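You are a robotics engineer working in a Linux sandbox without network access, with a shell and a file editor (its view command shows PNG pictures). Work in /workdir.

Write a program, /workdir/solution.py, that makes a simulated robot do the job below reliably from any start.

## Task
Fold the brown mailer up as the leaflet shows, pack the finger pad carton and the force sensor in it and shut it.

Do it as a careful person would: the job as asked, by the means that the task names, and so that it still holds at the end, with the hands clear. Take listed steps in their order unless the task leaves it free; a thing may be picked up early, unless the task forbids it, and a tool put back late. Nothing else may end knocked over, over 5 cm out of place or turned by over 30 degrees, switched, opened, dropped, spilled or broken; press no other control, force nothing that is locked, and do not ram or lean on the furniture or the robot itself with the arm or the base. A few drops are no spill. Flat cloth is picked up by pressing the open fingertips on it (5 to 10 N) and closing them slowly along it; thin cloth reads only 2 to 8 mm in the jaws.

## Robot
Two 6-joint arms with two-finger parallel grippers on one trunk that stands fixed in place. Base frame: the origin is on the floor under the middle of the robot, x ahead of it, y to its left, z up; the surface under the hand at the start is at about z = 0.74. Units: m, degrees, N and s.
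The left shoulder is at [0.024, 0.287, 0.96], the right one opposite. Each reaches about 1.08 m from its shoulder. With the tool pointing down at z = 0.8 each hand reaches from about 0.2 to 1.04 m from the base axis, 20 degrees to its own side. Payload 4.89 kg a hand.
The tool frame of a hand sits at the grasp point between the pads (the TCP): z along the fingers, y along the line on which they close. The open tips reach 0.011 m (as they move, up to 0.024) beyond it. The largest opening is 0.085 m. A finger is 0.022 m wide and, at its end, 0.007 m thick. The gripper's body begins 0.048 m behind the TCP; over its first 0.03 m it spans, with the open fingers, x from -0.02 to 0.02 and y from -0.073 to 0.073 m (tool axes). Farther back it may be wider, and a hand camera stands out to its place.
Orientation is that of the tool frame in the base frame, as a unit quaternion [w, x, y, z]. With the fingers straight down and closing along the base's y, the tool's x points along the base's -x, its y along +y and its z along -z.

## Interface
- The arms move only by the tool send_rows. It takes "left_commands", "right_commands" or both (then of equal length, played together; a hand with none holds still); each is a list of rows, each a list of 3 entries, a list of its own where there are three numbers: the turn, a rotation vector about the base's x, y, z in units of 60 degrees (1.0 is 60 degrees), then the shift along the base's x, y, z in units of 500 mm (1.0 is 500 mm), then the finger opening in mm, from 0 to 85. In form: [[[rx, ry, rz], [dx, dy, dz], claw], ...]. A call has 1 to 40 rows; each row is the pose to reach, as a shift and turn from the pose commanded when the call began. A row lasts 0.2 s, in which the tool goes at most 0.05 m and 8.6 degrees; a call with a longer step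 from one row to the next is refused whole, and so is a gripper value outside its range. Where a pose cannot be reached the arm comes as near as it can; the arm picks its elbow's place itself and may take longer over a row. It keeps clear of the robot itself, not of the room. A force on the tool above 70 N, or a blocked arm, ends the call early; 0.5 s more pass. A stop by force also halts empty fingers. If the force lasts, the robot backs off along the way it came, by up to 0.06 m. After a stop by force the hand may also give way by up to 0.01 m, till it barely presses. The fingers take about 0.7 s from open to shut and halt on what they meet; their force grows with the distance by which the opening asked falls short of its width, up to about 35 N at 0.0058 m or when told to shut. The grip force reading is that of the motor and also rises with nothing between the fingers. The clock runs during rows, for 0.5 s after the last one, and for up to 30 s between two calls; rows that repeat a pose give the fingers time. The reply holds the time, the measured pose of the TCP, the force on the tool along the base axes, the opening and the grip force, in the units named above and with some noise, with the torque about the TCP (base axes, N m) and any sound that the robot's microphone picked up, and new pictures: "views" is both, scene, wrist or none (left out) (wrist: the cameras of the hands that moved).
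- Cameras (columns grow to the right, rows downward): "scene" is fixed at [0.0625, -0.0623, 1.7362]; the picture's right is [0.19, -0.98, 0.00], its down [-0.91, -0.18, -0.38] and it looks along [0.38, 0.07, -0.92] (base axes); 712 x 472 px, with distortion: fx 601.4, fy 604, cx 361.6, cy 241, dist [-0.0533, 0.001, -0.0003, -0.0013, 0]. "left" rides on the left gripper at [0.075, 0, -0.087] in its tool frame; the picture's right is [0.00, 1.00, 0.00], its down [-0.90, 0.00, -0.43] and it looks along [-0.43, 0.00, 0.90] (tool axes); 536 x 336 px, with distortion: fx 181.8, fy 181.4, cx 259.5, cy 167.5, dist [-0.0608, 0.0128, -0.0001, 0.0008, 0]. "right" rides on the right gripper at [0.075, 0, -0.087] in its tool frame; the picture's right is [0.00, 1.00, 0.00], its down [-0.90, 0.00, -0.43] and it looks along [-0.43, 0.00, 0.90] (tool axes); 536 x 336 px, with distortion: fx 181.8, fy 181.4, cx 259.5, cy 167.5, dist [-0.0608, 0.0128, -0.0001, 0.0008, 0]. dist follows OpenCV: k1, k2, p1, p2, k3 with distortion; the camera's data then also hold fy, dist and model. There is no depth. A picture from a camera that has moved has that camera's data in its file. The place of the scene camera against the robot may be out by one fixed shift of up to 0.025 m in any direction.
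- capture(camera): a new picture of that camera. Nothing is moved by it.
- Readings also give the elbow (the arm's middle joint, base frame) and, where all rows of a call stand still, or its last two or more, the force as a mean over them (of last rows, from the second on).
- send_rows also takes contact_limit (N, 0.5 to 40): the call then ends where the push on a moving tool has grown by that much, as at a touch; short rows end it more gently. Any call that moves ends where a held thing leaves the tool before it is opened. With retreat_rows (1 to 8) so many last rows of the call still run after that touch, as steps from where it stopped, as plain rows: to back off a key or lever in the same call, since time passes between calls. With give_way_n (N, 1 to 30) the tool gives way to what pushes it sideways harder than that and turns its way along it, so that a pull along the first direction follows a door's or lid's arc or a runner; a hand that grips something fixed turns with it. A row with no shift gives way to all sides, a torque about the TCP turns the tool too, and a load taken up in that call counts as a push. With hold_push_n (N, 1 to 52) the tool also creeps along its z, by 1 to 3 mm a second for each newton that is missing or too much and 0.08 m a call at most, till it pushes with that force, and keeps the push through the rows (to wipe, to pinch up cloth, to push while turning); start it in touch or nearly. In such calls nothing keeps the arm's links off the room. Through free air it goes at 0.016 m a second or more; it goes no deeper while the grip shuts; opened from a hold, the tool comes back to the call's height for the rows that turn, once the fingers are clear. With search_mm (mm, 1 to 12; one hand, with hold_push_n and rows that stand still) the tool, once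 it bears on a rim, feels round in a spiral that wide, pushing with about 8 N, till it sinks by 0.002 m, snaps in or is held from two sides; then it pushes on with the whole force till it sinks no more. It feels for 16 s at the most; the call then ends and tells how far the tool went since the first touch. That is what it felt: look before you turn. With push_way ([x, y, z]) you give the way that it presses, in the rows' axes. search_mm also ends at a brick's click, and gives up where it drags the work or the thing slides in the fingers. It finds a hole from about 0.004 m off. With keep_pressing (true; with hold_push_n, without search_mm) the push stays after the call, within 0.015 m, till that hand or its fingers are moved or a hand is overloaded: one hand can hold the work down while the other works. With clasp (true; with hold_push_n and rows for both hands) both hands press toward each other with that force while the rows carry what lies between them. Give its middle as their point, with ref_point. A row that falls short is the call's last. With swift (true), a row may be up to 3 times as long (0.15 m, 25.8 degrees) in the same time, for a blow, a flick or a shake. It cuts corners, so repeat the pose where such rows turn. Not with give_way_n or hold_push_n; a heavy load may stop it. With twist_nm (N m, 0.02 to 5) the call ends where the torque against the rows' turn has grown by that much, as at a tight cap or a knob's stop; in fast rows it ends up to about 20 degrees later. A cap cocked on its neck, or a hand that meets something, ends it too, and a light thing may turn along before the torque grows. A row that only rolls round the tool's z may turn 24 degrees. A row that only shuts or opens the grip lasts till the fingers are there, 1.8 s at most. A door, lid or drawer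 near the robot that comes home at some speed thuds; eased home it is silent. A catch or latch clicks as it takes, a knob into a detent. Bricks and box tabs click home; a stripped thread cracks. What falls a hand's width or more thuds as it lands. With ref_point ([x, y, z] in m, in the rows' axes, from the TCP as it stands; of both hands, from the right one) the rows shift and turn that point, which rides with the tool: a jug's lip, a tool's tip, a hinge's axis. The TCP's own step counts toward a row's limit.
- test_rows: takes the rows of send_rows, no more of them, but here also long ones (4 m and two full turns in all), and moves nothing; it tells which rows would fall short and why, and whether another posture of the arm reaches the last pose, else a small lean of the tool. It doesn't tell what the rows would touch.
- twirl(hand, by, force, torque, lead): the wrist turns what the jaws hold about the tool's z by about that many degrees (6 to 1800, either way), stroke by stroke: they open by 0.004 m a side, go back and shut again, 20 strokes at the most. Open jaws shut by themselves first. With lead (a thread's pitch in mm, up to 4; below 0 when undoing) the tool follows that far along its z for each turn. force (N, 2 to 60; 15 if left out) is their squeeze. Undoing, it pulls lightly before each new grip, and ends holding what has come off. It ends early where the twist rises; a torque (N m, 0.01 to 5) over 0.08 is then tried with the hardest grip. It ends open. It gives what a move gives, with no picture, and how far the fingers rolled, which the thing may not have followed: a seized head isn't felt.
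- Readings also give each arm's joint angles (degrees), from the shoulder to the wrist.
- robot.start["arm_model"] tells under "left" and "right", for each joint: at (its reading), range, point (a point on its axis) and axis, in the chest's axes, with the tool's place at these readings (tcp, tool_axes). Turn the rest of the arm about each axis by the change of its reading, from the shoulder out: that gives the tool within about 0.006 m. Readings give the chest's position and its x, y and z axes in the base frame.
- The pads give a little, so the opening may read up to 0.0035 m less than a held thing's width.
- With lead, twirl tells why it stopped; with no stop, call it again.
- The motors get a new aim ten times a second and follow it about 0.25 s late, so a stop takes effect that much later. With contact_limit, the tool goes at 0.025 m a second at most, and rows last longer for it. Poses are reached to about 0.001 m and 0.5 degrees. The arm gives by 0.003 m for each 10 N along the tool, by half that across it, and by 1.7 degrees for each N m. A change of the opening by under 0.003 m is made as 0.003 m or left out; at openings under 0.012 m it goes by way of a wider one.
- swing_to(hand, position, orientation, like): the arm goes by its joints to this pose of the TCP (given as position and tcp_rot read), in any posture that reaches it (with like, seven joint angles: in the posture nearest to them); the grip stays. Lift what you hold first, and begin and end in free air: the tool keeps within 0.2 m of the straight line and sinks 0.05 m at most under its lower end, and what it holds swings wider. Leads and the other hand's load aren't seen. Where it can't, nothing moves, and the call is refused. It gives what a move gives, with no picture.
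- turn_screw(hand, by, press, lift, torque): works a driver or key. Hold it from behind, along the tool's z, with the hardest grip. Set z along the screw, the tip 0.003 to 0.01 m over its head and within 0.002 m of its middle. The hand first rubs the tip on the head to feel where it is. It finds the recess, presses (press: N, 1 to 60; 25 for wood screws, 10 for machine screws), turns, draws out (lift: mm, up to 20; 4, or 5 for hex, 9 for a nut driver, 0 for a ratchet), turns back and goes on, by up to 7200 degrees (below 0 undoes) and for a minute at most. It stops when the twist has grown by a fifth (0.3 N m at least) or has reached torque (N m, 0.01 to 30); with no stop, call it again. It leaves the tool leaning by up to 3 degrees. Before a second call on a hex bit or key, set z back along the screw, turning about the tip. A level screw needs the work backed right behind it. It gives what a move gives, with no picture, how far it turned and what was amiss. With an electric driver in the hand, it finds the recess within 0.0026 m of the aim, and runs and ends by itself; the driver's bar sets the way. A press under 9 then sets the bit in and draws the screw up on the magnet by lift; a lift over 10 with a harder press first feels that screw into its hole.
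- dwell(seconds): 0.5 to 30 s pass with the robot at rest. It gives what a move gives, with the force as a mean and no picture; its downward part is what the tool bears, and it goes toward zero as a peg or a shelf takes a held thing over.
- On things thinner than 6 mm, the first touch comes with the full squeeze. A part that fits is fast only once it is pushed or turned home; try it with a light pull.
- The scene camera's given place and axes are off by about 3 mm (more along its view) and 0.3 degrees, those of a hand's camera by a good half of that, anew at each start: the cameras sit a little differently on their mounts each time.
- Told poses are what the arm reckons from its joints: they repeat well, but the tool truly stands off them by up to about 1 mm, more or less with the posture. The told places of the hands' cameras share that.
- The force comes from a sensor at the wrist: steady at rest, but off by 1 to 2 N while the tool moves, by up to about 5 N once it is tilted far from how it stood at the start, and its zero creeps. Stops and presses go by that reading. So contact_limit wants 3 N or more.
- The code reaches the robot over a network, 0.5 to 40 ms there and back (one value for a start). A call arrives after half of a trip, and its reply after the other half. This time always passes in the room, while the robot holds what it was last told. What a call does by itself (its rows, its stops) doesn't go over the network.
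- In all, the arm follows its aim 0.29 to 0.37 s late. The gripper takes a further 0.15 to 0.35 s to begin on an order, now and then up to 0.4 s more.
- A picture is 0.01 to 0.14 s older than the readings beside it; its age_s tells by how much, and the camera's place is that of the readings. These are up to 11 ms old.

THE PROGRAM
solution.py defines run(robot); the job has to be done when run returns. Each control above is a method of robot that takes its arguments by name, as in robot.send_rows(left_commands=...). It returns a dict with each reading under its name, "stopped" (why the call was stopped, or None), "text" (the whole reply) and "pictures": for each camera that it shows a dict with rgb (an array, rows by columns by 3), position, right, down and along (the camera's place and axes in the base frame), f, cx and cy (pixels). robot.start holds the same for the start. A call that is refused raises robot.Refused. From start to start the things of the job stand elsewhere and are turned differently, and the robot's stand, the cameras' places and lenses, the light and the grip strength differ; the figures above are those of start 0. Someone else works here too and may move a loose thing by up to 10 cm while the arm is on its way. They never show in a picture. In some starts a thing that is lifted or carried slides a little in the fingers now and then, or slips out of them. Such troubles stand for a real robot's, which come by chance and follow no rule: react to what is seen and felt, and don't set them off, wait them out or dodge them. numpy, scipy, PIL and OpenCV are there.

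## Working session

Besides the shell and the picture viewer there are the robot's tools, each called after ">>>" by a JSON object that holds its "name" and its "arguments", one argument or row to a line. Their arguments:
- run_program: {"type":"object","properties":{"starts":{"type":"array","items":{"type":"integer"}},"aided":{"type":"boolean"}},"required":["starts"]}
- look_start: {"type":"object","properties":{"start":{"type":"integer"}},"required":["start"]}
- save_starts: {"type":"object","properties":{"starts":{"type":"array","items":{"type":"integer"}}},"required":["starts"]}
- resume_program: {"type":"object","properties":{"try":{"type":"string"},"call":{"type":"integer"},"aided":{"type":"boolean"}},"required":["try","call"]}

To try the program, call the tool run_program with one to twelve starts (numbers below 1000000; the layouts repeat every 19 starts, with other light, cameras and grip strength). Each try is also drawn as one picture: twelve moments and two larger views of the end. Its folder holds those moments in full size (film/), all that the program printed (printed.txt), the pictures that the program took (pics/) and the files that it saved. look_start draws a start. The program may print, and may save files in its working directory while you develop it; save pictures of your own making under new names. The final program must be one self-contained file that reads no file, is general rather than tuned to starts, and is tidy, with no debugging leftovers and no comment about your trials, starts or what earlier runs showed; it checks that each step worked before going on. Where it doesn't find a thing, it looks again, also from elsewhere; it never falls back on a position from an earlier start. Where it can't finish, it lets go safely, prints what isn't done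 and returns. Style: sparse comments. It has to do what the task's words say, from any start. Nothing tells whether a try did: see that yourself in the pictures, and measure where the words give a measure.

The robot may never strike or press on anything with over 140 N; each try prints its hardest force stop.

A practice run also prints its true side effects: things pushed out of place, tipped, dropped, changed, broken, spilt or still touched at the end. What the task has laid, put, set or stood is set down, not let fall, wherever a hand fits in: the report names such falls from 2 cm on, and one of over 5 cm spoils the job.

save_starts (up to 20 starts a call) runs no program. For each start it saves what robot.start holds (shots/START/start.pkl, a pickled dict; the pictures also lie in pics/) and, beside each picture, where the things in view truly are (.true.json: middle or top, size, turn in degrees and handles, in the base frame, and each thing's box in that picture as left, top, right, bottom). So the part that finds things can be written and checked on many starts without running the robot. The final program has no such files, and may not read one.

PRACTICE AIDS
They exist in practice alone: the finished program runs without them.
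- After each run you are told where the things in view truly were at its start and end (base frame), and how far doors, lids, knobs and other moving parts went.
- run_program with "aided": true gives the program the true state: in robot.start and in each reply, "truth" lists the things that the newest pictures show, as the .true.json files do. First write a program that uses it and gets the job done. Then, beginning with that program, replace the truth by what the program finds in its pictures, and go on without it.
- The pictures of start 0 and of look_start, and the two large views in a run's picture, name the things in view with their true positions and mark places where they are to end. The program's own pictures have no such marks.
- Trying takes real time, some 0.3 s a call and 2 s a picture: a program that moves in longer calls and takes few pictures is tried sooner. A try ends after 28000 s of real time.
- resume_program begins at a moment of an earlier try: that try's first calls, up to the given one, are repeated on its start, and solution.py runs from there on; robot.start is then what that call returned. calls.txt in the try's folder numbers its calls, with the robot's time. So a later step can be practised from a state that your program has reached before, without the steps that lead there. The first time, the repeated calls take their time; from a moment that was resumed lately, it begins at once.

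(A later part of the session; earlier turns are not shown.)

View /workdir/v/all8.png

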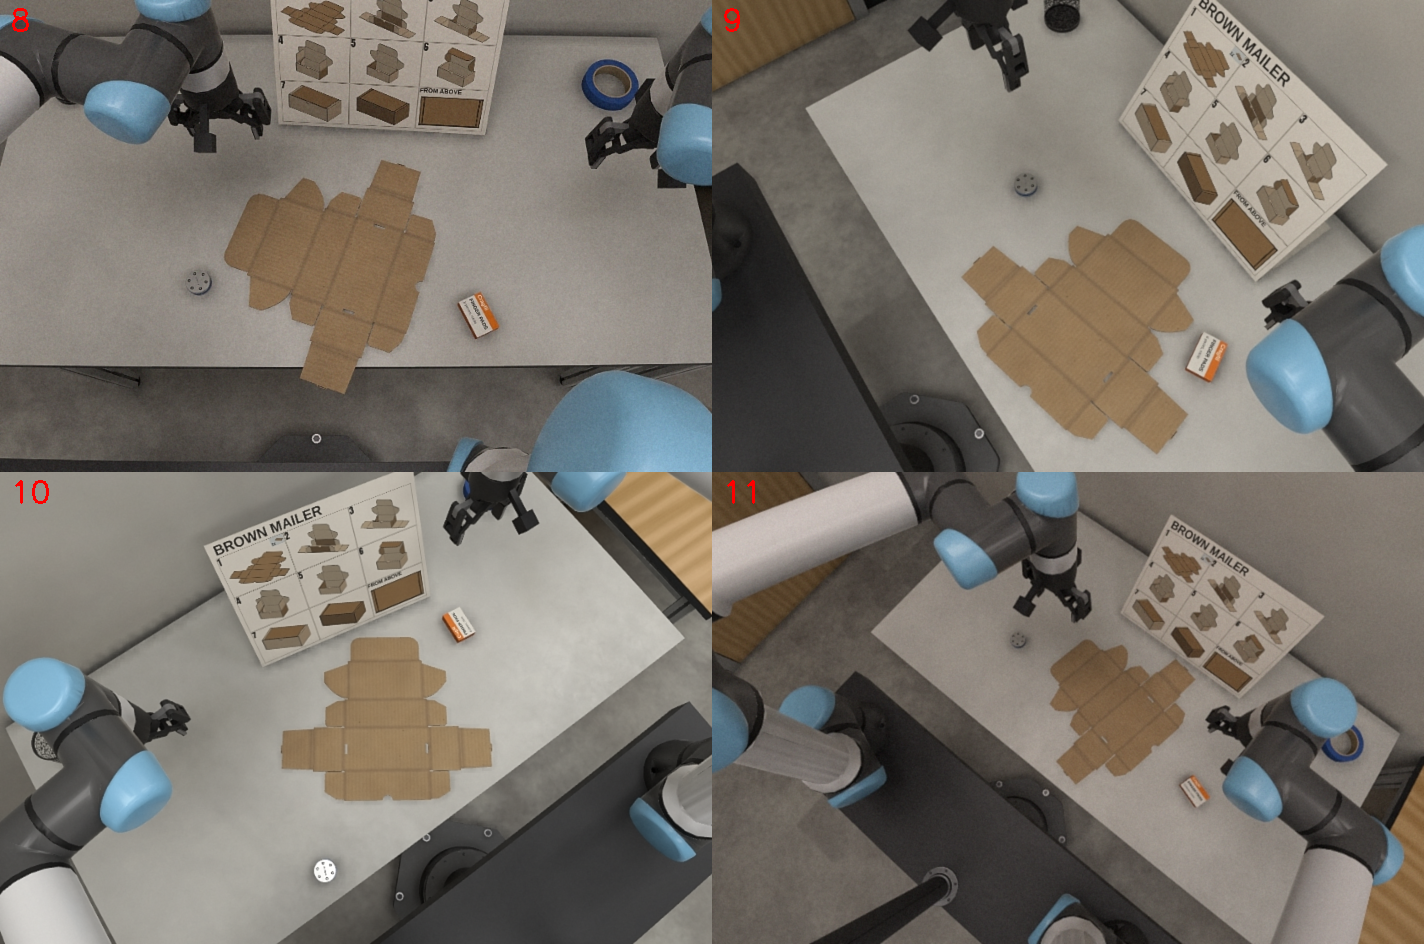

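```bash
cd /workdir; python3 - <<'E'
import json,numpy as np,collections
acc=collections.defaultdict(list)
for i in range(19):
    th={}
    for c in ['scene','left','right']:
        for t in json.load(open(f'/workdir/shots/{i}/pics/000_{c}.true.json'))['things']: th[t['name']]=t
    m=th['brown mailer'];c=np.array(m['centre'])
    a=np.radians(m['yaw'])
    R=np.array([[np.cos(a),np.sin(a),0],[-np.sin(a),np.cos(a),0],[0,0,1]])
    for n,t in th.items():
        if n.startswith('brown'):
            for k in ['centre','pivot','top']:
                if k in t: acc[n,k].append(R@(np.array(t[k])-c))
            if 'handles' in t: acc[n,'h'].append(R@(np.array(t['handles'][0])-c))
for k,v in sorted(acc.items()): print(k,len(v),np.round(np.mean(v,0)*1000,1),np.round(np.std(v,0)*1000,1))
import cv2
a=cv2.imread('v/all12.png');b=cv2.imread('v/all16.png')
cv2.imwrite('v/t.png',cv2.resize(np.vstack([a,b]),None,fx=.75,fy=.75,interpolation=cv2.INTER_AREA))
E
```

```text
('brown mailer', 'centre') 19 [0. 0. 0.] [0. 0. 0.]
('brown mailer back wall', 'centre') 13 [-0.  77.9  0. ] [0.6 0.4 0. ]
('brown mailer back wall', 'pivot') 13 [ 0.  46.4  0. ] [0.5 0.4 0. ]
('brown mailer front wall', 'centre') 4 [  0.3 -77.7   0. ] [0.3 0.5 0. ]
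('brown mailer front wall', 'pivot') 4 [  0.2 -46.    0. ] [0.3 0.5 0. ]
('brown mailer inside', 'top') 19 [-0.1  3.9  2. ] [0.3 0.5 0. ]
('brown mailer left back ear', 'centre') 16 [-110.    76.3    0. ] [0.4 0.6 0. ]
('brown mailer left back ear', 'h') 16 [-124.5   72.7    0. ] [0.5 0.9 0. ]
('brown mailer left back ear', 'pivot') 16 [-89.9  78.6   0. ] [0.6 0.5 0. ]
('brown mailer left front ear', 'centre') 10 [-110.   -76.7    0. ] [0.6 0.6 0. ]
('brown mailer left front ear', 'h') 10 [-124.1  -73.     0. ] [0.4 0.7 0. ]
('brown mailer left front ear', 'pivot') 10 [-89.6 -79.2   0. ] [0.4 0.4 0. ]
('brown mailer left inner wall', 'centre') 16 [-1.938e+02 -1.000e-01  0.000e+00] [0.4 1.  0. ]
('brown mailer left inner wall', 'h') 16 [-2.172e+02 -1.000e-01  0.000e+00] [0.3 1.2 0. ]
('brown mailer left inner wall', 'pivot') 16 [-1.631e+02  1.000e-01  0.000e+00] [0.5 1.  0. ]
('brown mailer left lid wing', 'centre') 16 [-104.7  153.6    0. ] [1.  0.6 0. ]
('brown mailer left lid wing', 'h') 16 [-128.  162.    0.] [1.  0.6 0. ]
('brown mailer left lid wing', 'pivot') 16 [-82.  152.8   0. ] [0.8 0.5 0. ]
('brown mailer left outer wall', 'centre') 16 [-125.    -0.2    0. ] [0.3 0.7 0. ]
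('brown mailer left outer wall', 'pivot') 16 [-93.3  -0.1   0. ] [0.4 0.6 0. ]
('brown mailer left wall top', 'centre') 15 [-1.598e+02 -1.000e-01  0.000e+00] [0.4 0.9 0. ]
('brown mailer left wall top', 'pivot') 15 [-1.562e+02  1.000e-01  0.000e+00] [0.3 0.8 0. ]
('brown mailer lid', 'centre') 17 [-1.000e-01  1.544e+02  0.000e+00] [0.9 0.5 0. ]
('brown mailer lid', 'pivot') 17 [-1.000e-01  1.093e+02  0.000e+00] [0.8 0.4 0. ]
('brown mailer right back ear', 'centre') 13 [110.   76.5   0. ] [0.6 0.8 0. ]
('brown mailer right back ear', 'h') 13 [124.3  72.9   0. ] [0.5 0.9 0. ]
('brown mailer right back ear', 'pivot') 13 [89.6 78.9  0. ] [0.6 0.7 0. ]
('brown mailer right front ear', 'centre') 12 [110.2 -76.5   0. ] [0.6 0.8 0. ]
('brown mailer right front ear', 'h') 12 [124.4 -73.    0. ] [0.6 1.  0. ]
('brown mailer right front ear', 'pivot') 12 [ 89.7 -79.    0. ] [0.6 0.7 0. ]
('brown mailer right inner wall', 'centre') 14 [193.8  -0.3   0. ] [0.2 1.2 0. ]
('brown mailer right inner wall', 'h') 14 [217.2  -0.6   0. ] [0.3 1.3 0. ]
('brown mailer right inner wall', 'pivot') 14 [163.1  -0.3   0. ] [0.3 1.  0. ]
('brown mailer right lid wing', 'centre') 13 [104.7 153.7   0. ] [1.  0.8 0. ]
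('brown mailer right lid wing', 'h') 13 [127.8 162.    0. ] [0.9 1.  0. ]
('brown mailer right lid wing', 'pivot') 13 [ 81.8 152.7   0. ] [1.  0.7 0. ]
('brown mailer right outer wall', 'centre') 14 [125.   -0.4   0. ] [0.3 0.8 0. ]
('brown mailer right outer wall', 'pivot') 14 [93.5 -0.2  0. ] [0.3 0.6 0. ]
('brown mailer right wall top', 'centre') 14 [159.8  -0.5   0. ] [0.3 1.  0. ]
('brown mailer right wall top', 'pivot') 14 [156.3  -0.3   0. ] [0.4 1.  0. ]
('brown mailer tuck flap', 'centre') 15 [  0.  227.1   0. ] [1.4 0.3 0. ]
('brown mailer tuck flap', 'h') 15 [2.000e-01 2.472e+02 0.000e+00] [1.4 0.4 0. ]
('brown mailer tuck flap', 'pivot') 15 [-1.000e-01  1.991e+02  0.000e+00] [1.1 0.4 0. ]
```

View /workdir/v/t.png

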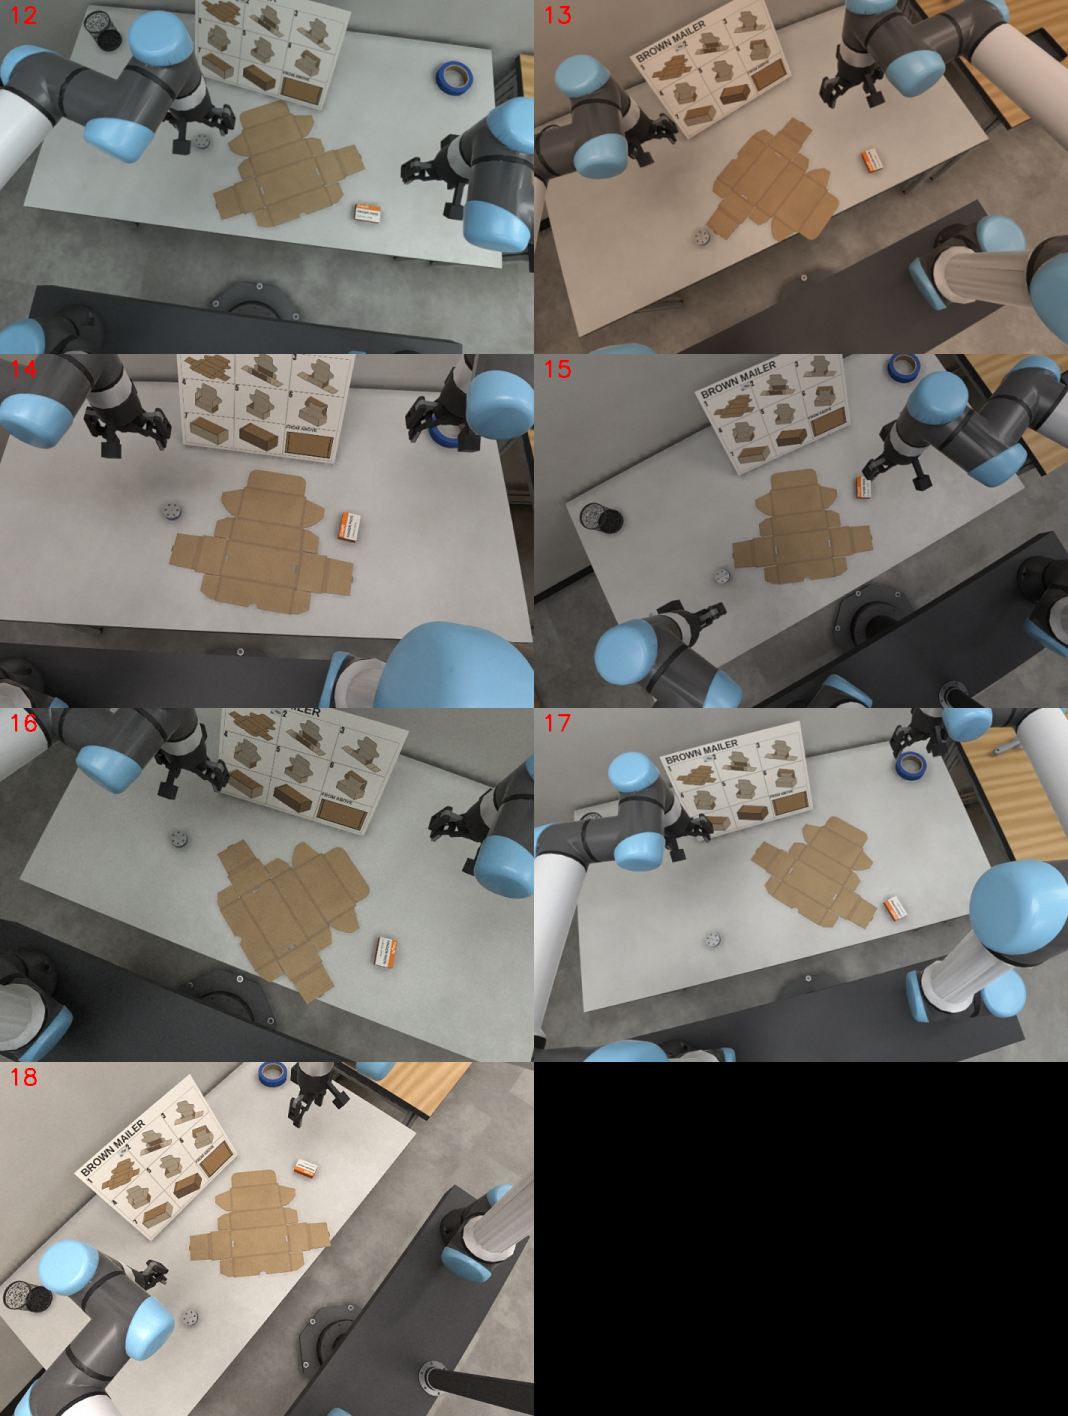

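```bash
cd /workdir; mkdir -p dev; cat > dev/lib0.py <<'E'
import numpy as np, cv2, pickle, json, time
from scipy.spatial.transform import Rotation as Rot, Slerp
np.set_printoptions(precision=4, suppress=True, linewidth=160)
A = np.array
def quat2R(q): return Rot.from_quat([q[1], q[2], q[3], q[0]]).as_matrix()
def R2quat(R):
    q = Rot.from_matrix(R).as_quat(); return [float(q[3]), float(q[0]), float(q[1]), float(q[2])]
def rot(axis, deg):
    a = A(axis, float); return Rot.from_rotvec(a / np.linalg.norm(a) * np.radians(deg)).as_matrix()
def rz(d): return rot([0,0,1], d)
def rx(d): return rot([1,0,0], d)
def ry(d): return rot([0,1,0], d)
DOWN = np.diag([-1., 1., -1.])
class Bot:
    def __init__(s, robot):
        s.r = robot; s.last = robot.start; s.cmd = {}; s.claw = {}
        for h in ('left', 'right'):
            s.sync(h); s.claw[h] = min(85., s.last[h + '_opening'] * 1000)
    def pose(s, h): return A(s.last[h + '_position']), quat2R(s.last[h + '_tcp_rot'])
    def sync(s, h): s.cmd[h] = s.pose(h)
    def force(s, h): return A(s.last[h + '_contact_force'])
    def rows(s, h, way, step, turn):
        p, R = s.cmd[h]; c = s.claw[h]; out = []
        for w in way:
            p1 = p if w[0] is None else A(w[0], float); R1 = R if w[1] is None else w[1]
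            c1 = w[2] if len(w) > 2 and w[2] is not None else c
            rv = Rot.from_matrix(R1 @ R.T).as_rotvec()
            n = max(1, int(np.ceil(np.linalg.norm(p1 - p) / step - 1e-6)), int(np.ceil(np.degrees(np.linalg.norm(rv)) / turn - 1e-6)))
            for k in range(1, n + 1):
                out.append((p + (p1 - p) * k / n, Rot.from_rotvec(rv * k / n).as_matrix() @ R, c + (c1 - c) * k / n))
            p, R, c = p1, R1, c1
        return out
    def go(s, left=None, right=None, step=0.04, turn=8., views='none', **kw):
        plan = {h: s.rows(h, w, step, turn) for h, w in (('left', left), ('right', right)) if w}
        n = max(len(v) for v in plan.values())
        for v in plan.values(): v += [v[-1]] * (n - len(v))
        i = 0
        while i < n:
            j = min(n, i + 40)
            for v in plan.values(): pass
            for h, v in plan.items():
                for k in range(i, j):
                    if np.linalg.norm(Rot.from_matrix(v[k][1] @ s.cmd[h][1].T).as_rotvec()) > 2.9: j = k; break
            args = {}
            for h, v in plan.items():
                p0, R0 = s.cmd[h]
                args[h + '_commands'] = [[(np.degrees(Rot.from_matrix(R @ R0.T).as_rotvec()) / 60).tolist(), ((p - p0) / .5).tolist(), float(np.clip(c, 0, 85))] for p, R, c in v[i:j]]
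            s.last = s.r.send_rows(views=views if j == n else 'none', **args, **kw)
            for h, v in plan.items():
                s.cmd[h] = v[j - 1][:2]; s.claw[h] = v[j - 1][2]
            if s.last['stopped'] or 'hold_push_n' in kw or 'give_way_n' in kw:
                for h in plan: s.sync(h)
            if s.last['stopped']:
                print('STOP', s.last['stopped']); break
            i = j
        for h in plan:
            e = np.linalg.norm(s.pose(h)[0] - s.cmd[h][0])
            if e > 0.004: print('SHORT', h, e, [l for l in s.last['text'].split('\n') if not l.startswith(('left_', 'right_', 'chest', 't:'))])
        return s.last
    def one(s, h, way, **kw): return s.go(**{h: way}, **kw)
    def snap(s, cam):
        r = s.r.capture(camera=cam); s.lastpic = r
        return r['pictures'][cam]
E
cat > dev/e1.py <<'E'
def run(robot):
    b = Bot(robot)
    pics = []
    R = ry(-40) @ DOWN
    for p in ([0.70, 0.055, 0.93], [0.74, 0.055, 0.99]):
        pass
    Rl = ry(-45) @ DOWN
    n = A([-0.81, 0, 0.59]); up = A([0.59, 0, 0.81]); c = A([0.805, 0.055, 0.873])
    b.go(right=[([0.5, -0.4, 1.05], None)])
    for dy in (0.12, 0, -0.12):
        for du in (0.08, -0.02):
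            p = c + n * 0.07 + up * (du + 0.03) + A([0, dy, 0])
            b.go(left=[(p, Rl)])
            pics.append(b.snap('left'))
    print(b.last['text'])
    print(b.lastpic['text'])
    b.go(left=[([0.5, 0.1, 1.0], DOWN)])
    for p in ([0.46, 0.13, 0.84], [0.46, -0.02, 0.84], [0.6, -0.05, 0.84], [0.38, 0.0, 0.84], [0.52, -0.04, 0.95]):
        b.go(left=[(p, ry(20) @ DOWN)])
        pics.append(b.snap('left'))
    b.go(left=[(None, None, 0)] * 2)
    pics.append(b.snap('left'))
    print(b.lastpic.get('truth'))
    pickle.dump(pics, open('e1.pkl', 'wb'))
E
cat dev/lib0.py dev/e1.py > solution.py; pip list 2>/dev/null
```

```text
(no output)
```

>>> {"name": "run_program", "arguments": {
  "starts": [0],
  "aided": true
}}

```text
start 0: the program ran to its end; ended at 23 s after 26 calls; force stops 0; side effects: none; picture: runs/002_start0/film.png
truly, at the start (base frame, m): brown mailer middle [0.385, -0.017, 0.741], turned -104.0 degrees; finger pad carton middle [0.449, -0.263, 0.749], turned -13.0 degrees; brown mailer inside top [0.389, -0.018, 0.743], turned -104.0 degrees; force sensor middle [0.269, 0.245, 0.749], turned 85.0 degrees; brown mailer left back ear middle [0.485, 0.072, 0.741], turned to 0.0 degrees (shut 90.0, open 0.0); brown mailer left lid wing middle [0.559, 0.049, 0.741], turned to 0.0 degrees (shut 90.0, open 0.0); brown mailer left inner wall middle [0.43, 0.172, 0.741], turned to -0.0 degrees (shut 90.0, open 0.0); brown mailer left wall top middle [0.422, 0.139, 0.741], turned to -0.0 degrees (shut 90.0, open 0.0); brown mailer left outer wall middle [0.414, 0.105, 0.741], turned to -0.0 degrees (shut 90.0, open 0.0); brown mailer right lid wing middle [0.509, -0.155, 0.741], turned to 0.0 degrees (shut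 90.0, open 0.0); leaflet middle [0.805, 0.055, 0.873], turned -94.0 degrees; brown mailer tuck flap middle [0.606, -0.07, 0.741], turned to -0.0 degrees (shut 90.0, open 0.0); brown mailer back wall middle [0.461, -0.035, 0.741], turned to -0.0 degrees (shut 90.0, open 0.0); brown mailer lid middle [0.535, -0.053, 0.741], turned to -0.0 degrees (shut 90.0, open 0.0); brown mailer left front ear middle [0.336, 0.108, 0.741], turned to -0.0 degrees (shut 90.0, open 0.0); brown mailer right back ear middle [0.433, -0.142, 0.741], turned to 0.0 degrees (shut 90.0, open 0.0)
truly, at the end (base frame, m): brown mailer middle [0.385, -0.017, 0.741], turned -104.0 degrees; finger pad carton middle [0.449, -0.263, 0.749], turned -13.0 degrees; brown mailer inside top [0.389, -0.018, 0.743], turned -104.0 degrees; force sensor middle [0.269, 0.245, 0.749], turned 85.0 degrees; brown mailer lid middle [0.535, -0.053, 0.741], turned to -0.0 degrees (shut 90.0, open 0.0); brown mailer back wall middle [0.461, -0.035, 0.741], turned to -0.0 degrees (shut 90.0, open 0.0); brown mailer tuck flap middle [0.606, -0.07, 0.741], turned to -0.0 degrees (shut 90.0, open 0.0); brown mailer left lid wing middle [0.559, 0.049, 0.741], turned to 0.0 degrees (shut 90.0, open 0.0); brown mailer right lid wing middle [0.509, -0.155, 0.741], turned to 0.0 degrees (shut 90.0, open 0.0); brown mailer left back ear middle [0.485, 0.072, 0.741], turned to 0.0 degrees (shut 90.0, open 0.0); brown mailer right back ear middle [0.433, -0.142, 0.741], turned to 0.0 degrees (shut 90.0, open 0.0); brown mailer left outer wall middle [0.414, 0.105, 0.741], turned to -0.0 degrees (shut 90.0, open 0.0); brown mailer right outer wall middle [0.355, -0.138, 0.741], turned to -0.0 degrees (shut 90.0, open 0.0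); brown mailer left wall top middle [0.422, 0.139, 0.741], turned to -0.0 degrees (shut 90.0, open 0.0); brown mailer front wall middle [0.309, 0.002, 0.741], turned to 0.0 degrees (shut 90.0, open 0.0); brown mailer right wall top middle [0.347, -0.172, 0.741], turned to -0.0 degrees (shut 90.0, open 0.0)
truly, parts that move: brown mailer left back ear turns from 90 (shut) to 0 (open) degrees: 0 at the start, 0 to 0 on the way, 0 at the end; brown mailer left lid wing turns from 90 (shut) to 0 (open) degrees: 0 at the start, 0 to 0 on the way, 0 at the end; brown mailer left inner wall turns from 90 (shut) to 0 (open) degrees: -0 at the start, -0 to -0 on the way, -0 at the end; brown mailer left wall top turns from 90 (shut) to 0 (open) degrees: -0 at the start, -0 to -0 on the way, -0 at the end; brown mailer left outer wall turns from 90 (shut) to 0 (open) degrees: -0 at the start, -0 to -0 on the way, -0 at the end; brown mailer right lid wing turns from 90 (shut) to 0 (open) degrees: 0 at the start, 0 to 0 on the way, 0 at the end; brown mailer tuck flap turns from 90 (shut) to 0 (open) degrees: -0 at the start, -0 to -0 on the way, -0 at the end; brown mailer back wall turns from 90 (shut) to 0 (open) degrees: -0 at the start, -0 to -0 on the way, -0 at the end
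, 'tilt': 0, 'foot_top_z': [0.74, 0.758]}, {'name': 'brown mailer lid', 'centre': [0.535, -0.053, 0.741], 'moves': 'turns', 'axis': [-0.24, -0.97, 0.0], 'pivot': [0.491, -0.042, 0.741], 'now': -0.0, 'shut_open': [90.0, 0.0]}, {'name': 'brown mailer back wall', 'centre': [0.461, -0.035, 0.741], 'moves': 'turns', 'axis': [-0.24, -0.97, 0.0], 'pivot': [0.43, -0.028, 0.741], 'now': -0.0, 'shut_open': [90.0, 0.0]}, {'name': 'brown mailer tuck flap', 'centre': [0.606, -0.07, 0.741], 'handles': [[0.625, -0.075, 0.741]], 'moves': 'turns', 'axis': [-0.24, -0.97, 0.0], 'pivot': [0.578, -0.064, 0.741], 'now': -0.0, 'shut_open': [90.0, 0.0]}, {'name': 'brown mailer left lid wing', 'centre': [0.559, 0.049, 0.741], 'handles': [[0.572, 0.07, 0.741]], 'moves': 'turns', 'axis': [0.97, -0.24, 0.0], 'pivot': [0.553, 0.027, 0.741], 'now': 0.0, 'shut_open': [90.0, 0.0]}, {'name': 'brown mailer right lid wing', 'centre': [0.509, -0.155, 0.741], 'handles': [[0.512, -0.179, 0.741]], 'moves': 'turns', 'axis': [-0.97, 0.24, 0.0], 'pivot': [0.514, -0.132, 0.741], 'now': 0.0, 'shut_open': [90.0, 0.0]}, {'name': 'brown mailer left back ear', 'centre': [0.485, 0.072, 0.741], 'handles': [[0.485, 0.087, 0.741]], 'moves': 'turns', 'axis': [0.97, -0.24, 0.0], 'pivot': [0.482, 0.052, 0.741], 'now': 0.0, 'shut_open': [90.0, 0.0]}, {'name': 'brown mailer right back ear', 'centre': [0.433, -0.142, 0.741], 'handles': [[0.426, -0.155, 0.741]], 'moves': 'turns', 'axis': [-0.97, 0.24, 0.0], 'pivot': [0.44, -0.123, 0.741], 'now': 0.0, 'shut_open': [90.0, 0.0]}, {'name': 'brown mailer left outer wall', 'centre': [0.414, 0.105, 0.741], 'moves': 'turns', 'axis': [0.97, -0.24, 0.0], 'pivot': [0.407, 0.074, 0.741], 'now': -0.0, 'shut_open': [90.0, 0.0]}, {'name': 'brown mailer right outer wall', 'centre': [0.355, -0.138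, 0.741], 'moves': 'turns', 'axis': [-0.97, 0.24, 0.0], 'pivot': [0.363, -0.107, 0.741], 'now': -0.0, 'shut_open': [90.0, 0.0]}, {'name': 'brown mailer left wall top', 'centre': [0.422, 0.139, 0.741], 'moves': 'turns', 'axis': [0.97, -0.24, 0.0], 'pivot': [0.422, 0.135, 0.741], 'now': -0.0, 'shut_open': [90.0, 0.0]}, {'name': 'brown mailer front wall', 'centre': [0.309, 0.002, 0.741], 'moves': 'turns', 'axis': [0.24, 0.97, 0.0], 'pivot': [0.34, -0.006, 0.741], 'now': 0.0, 'shut_open': [90.0, 0.0]}, {'name': 'brown mailer right wall top', 'centre': [0.347, -0.172, 0.741], 'moves': 'turns', 'axis': [-0.97, 0.24, 0.0], 'pivot': [0.348, -0.169, 0.741], 'now': -0.0, 'shut_open': [90.0, 0.0]}]
```

```bash
cd /workdir; ls runs/002_start0 runs/002_start0/*/ ; head -c 2500 runs/002_start0/printed.txt; cat runs/002_start0/calls.txt | head; python3 - <<'E'
import pickle,cv2,numpy as np,glob
f=glob.glob('/workdir/runs/002_start0/**/e1.pkl',recursive=True)[0]
p=pickle.load(open(f,'rb'))
ims=[cv2.rotate(x['rgb'][:,:,::-1],cv2.ROTATE_180) for x in p]
cv2.imwrite('v/t.png',np.vstack([np.hstack(ims[0:6:2]),np.hstack(ims[1:6:2])]))
cv2.imwrite('v/t2.png',np.vstack([np.hstack(ims[6:9]),np.hstack(ims[9:12])]))
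E
```

```text
runs/002_start0:
calls.txt
e1.pkl
film
film.png
pics
printed.txt
solution.py

runs/002_start0/film/:
00_0s.png
01_0s.png
02_5s.png
03_5s.png
04_11s.png
05_11s.png
06_16s.png
07_16s.png
08_21s.png
09_21s.png
10_23s.png
11_23s.png

runs/002_start0/pics/:
000_left.json
000_left.png
000_right.json
000_right.png
000_scene.json
000_scene.png
003_left.json
003_left.png
006_left.json
006_left.png
008_left.json
008_left.png
010_left.json
010_left.png
012_left.json
012_left.png
015_left.json
015_left.png
018_left.json
018_left.png
021_left.json
021_left.png
023_left.json
023_left.png
025_left.json
025_left.png
028_left.json
028_left.png
030_left.json
030_left.png
t: 10.7
left_position: [0.7546, -0.0641, 0.923]
left_tcp_rot: [0.384, 0.0, 0.923, 0.001]
left_contact_force: [-0.6, 2.0, 0.2]
left_wrist_torque: [-0.15, -0.08, -0.23]
left_opening: 0.0853
left_gripper_force: 0.0
left_joint angles: [32.0, 45.8, 0.0, 79.7, 166.0, 112.1, 23.7]
left_elbow: [0.3148, 0.253, 1.2561]
right_position: [0.5, -0.3999, 1.0498]
right_tcp_rot: [-0.001, -0.001, 1.0, -0.001]
right_contact_force: [-0.8, -2.2, 0.8]
right_wrist_torque: [0.32, -0.1, -0.02]
right_opening: 0.0853
right_gripper_force: 0.0
right_joint angles: [-15.0, -8.4, 0.0, 111.4, 102.9, 90.1, -15.2]
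right_elbow: [0.002, -0.397, 1.38]
left joints allow a turn about the tool's z of: [200.0, -150.0]
chest position: [0.0001, 0.0, 0.9598]
chest axes: [[1.0, 0.0, 0.0], [0.0, 1.0, 0.0], [0.0, 0.0, 1.0]]
taken
[{'name': 'brown mailer', 'centre': [0.385, -0.017, 0.741], 'size': [0.186, 0.093, 0.003], 'yaw': -104.0, 'tilt': 0, 'foot_top_z': [0.74, 0.743]}, {'name': 'finger pad carton', 'centre': [0.449, -0.263, 0.749], 'size': [0.07, 0.045, 0.018], 'yaw': -13.0, 'tilt': 0, 'foot_top_z': [0.74, 0.758]}, {'name': 'brown mailer inside', 'top': [0.389, -0.018, 0.743], 'size': [0.142, 0.066], 'yaw': -104.0}, {'name': 'force sensor', 'centre': [0.269, 0.245, 0.749], 'size': [0.045, 0.045, 0.018], 'yaw': 85.0, 'tilt': 0, 'foot_top_z': [0.74, 0.758]}, {'name': 'brown mailer lid', 'centre': [0.535, -0.053, 0.741], 'moves': 'turns', 'axis': [-0.24, -0.97, 0.0], 'pivot': [0.491, -0.042, 0.741], 'now': -0.0, 'shut_open': [90.0, 0.0]}, {'name': 'brown mailer back wall', 'centre': [0.461, -0.035, 0.741], 'moves': 'turns', 'axis': [-0.24, -0.97, 0.0], 'pivot': [0.43, -0.028, 0.741], 'now': -0.0, 'shut_open': [90.0, 0.0]}, {'name': 'brown mailer tuck flap', 'centre': [0.606, -0.07, 0.741], 'handles': [[0.625, -0.075, 0.741]], 'moves': 'turns', 'axis': [-0.24, -0.97, 0.0], 'pivot': [0.578, -0.064, 0.741], 'now': -0.0, 'shut_open': [90.0, 0.0]}, {'name': 'brown mailer left lid wing', 'centre': [0.559, 0.049, 0.741], 'handles': [[0.572, 0.07, 0.741]], 'moves': 'turns', 'axis': [0.97, -0.24, 0.0], 'pivot': [0.553, 0.027, 0.741], 'now': 0.0, 'shut_open': [90.0, 0.0]}, {'name': 'brown mailer right lid wing', 'centre': [0.509, -0.155, 0.741], 'handles': [[0.512, -0.179, 0.741]], 'moves': 'turns', 'axis': [-0.97, 0.24, 0.0], 'pivot': [0.514, -0.132, 0.741], 'now': 0.0, 'shut_open': [90.0, 0.0]}, {'name':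 'brown mailer left back ear', 'centre': [0.485, 0.072, 0.741], 'handles': [[0.485, 0.087, 0.741]], 'moves'1 1.7 s send_rows
2 3.9 s send_rows
3 3.9 s capture
4 5.2 s send_rows
5 5.2 s capture
6 6.7 s send_rows
7 6.7 s capture
8 8.0 s send_rows
9 8.0 s capture
10 9.4 s send_rows
```

View /workdir/v/t.png

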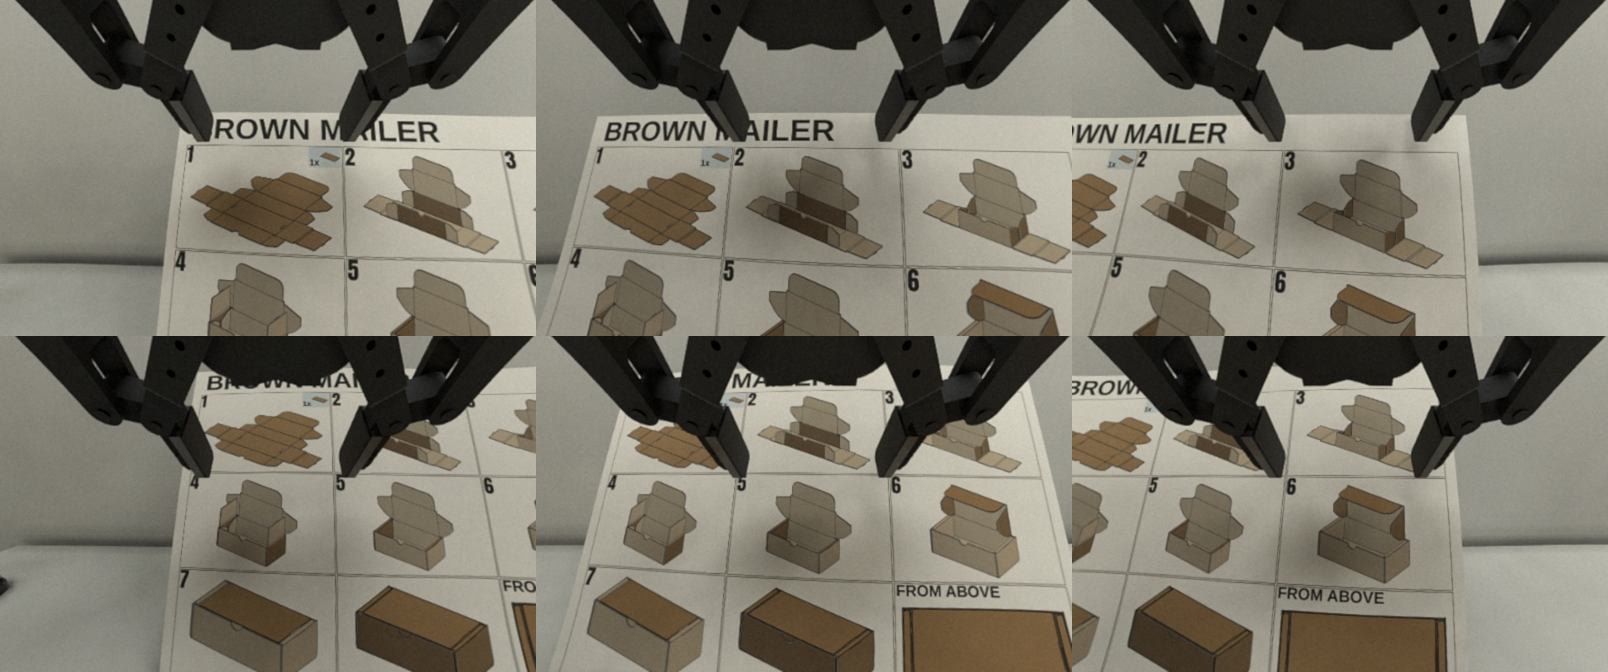

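View /workdir/v/t2.png

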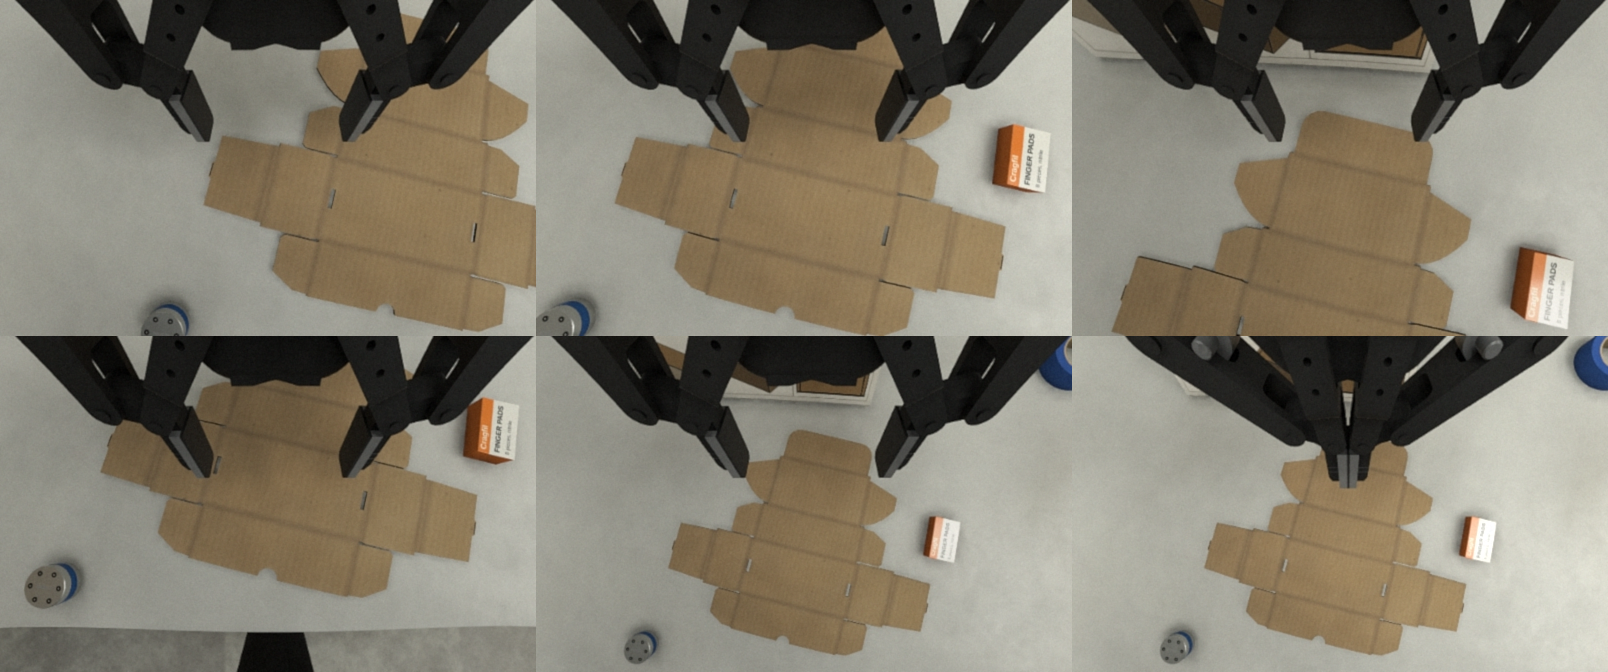

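```bash
cd /workdir; cat > dev/vis0.py <<'E'
import numpy as np, cv2
def project(cam, P):
    P=np.asarray(P,float); d=P-cam['position']
    z=d@cam['along']; x=d@cam['right']/z; y=d@cam['down']/z
    k1,k2,p1,p2,k3=cam['dist']; r2=x*x+y*y; g=1+k1*r2+k2*r2*r2+k3*r2**3
    xd=x*g+2*p1*x*y+p2*(r2+2*x*x); yd=y*g+p1*(r2+2*y*y)+2*p2*x*y
    return np.stack([cam['f']*xd+cam['cx'],cam['fy']*yd+cam['cy']],-1)
def ortho(cam,c,yaw,z,xr,yr,res):
    X,Y=np.meshgrid(np.arange(xr[0],xr[1],res),np.arange(yr[1],yr[0],-res))
    a=np.radians(yaw)
    P=np.stack([c[0]+X*np.cos(a)-Y*np.sin(a),c[1]+X*np.sin(a)+Y*np.cos(a),X*0+z],-1)
    uv=project(cam,P).astype(np.float32)
    return cv2.remap(cam['rgb'],uv[...,0],uv[...,1],cv2.INTER_CUBIC)
E
python3 - <<'E'
import pickle,cv2,numpy as np,sys
sys.path.insert(0,'dev'); from vis0 import *
p=pickle.load(open('runs/002_start0/e1.pkl','rb'))
ims=[cv2.rotate(x['rgb'][:,:,::-1],cv2.ROTATE_180) for x in p]
a=ims[3][110:336,60:500]; b=ims[2][140:290,50:500]
cv2.imwrite('v/t.png',np.vstack([cv2.resize(b[:,:440],None,fx=3,fy=3,interpolation=cv2.INTER_CUBIC),cv2.resize(a,None,fx=3,fy=3,interpolation=cv2.INTER_CUBIC)]))
res=0.0003
o1=ortho(p[7],[0.385,-0.017],-104,0.743,(-.24,.24),(-.12,.27),res)
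o2=ortho(p[8],[0.385,-0.017],-104,0.743,(-.24,.24),(-.12,.27),res)
k=int((0.27-0.06)/res)
o=np.vstack([o2[:k],o1[k:]])[:,:,::-1].copy()
for x in range(-240,240,20):
    u=int((x/1000+.24)/res); cv2.line(o,(u,0),(u,o.shape[0]),(255,0,0) if x%100==0 else (200,160,120),1); cv2.putText(o,str(x),(u+2,12),0,.4,(0,0,0))
for y in range(-120,270,20):
    v=int((.27-y/1000)/res); cv2.line(o,(0,v),(o.shape[1],v),(255,0,0) if y%100==0 else (200,160,120),1); cv2.putText(o,str(y),(2,v-2),0,.4,(0,0,0))
cv2.imwrite('v/t2.png',o)
E
```

```text
(no output)
```

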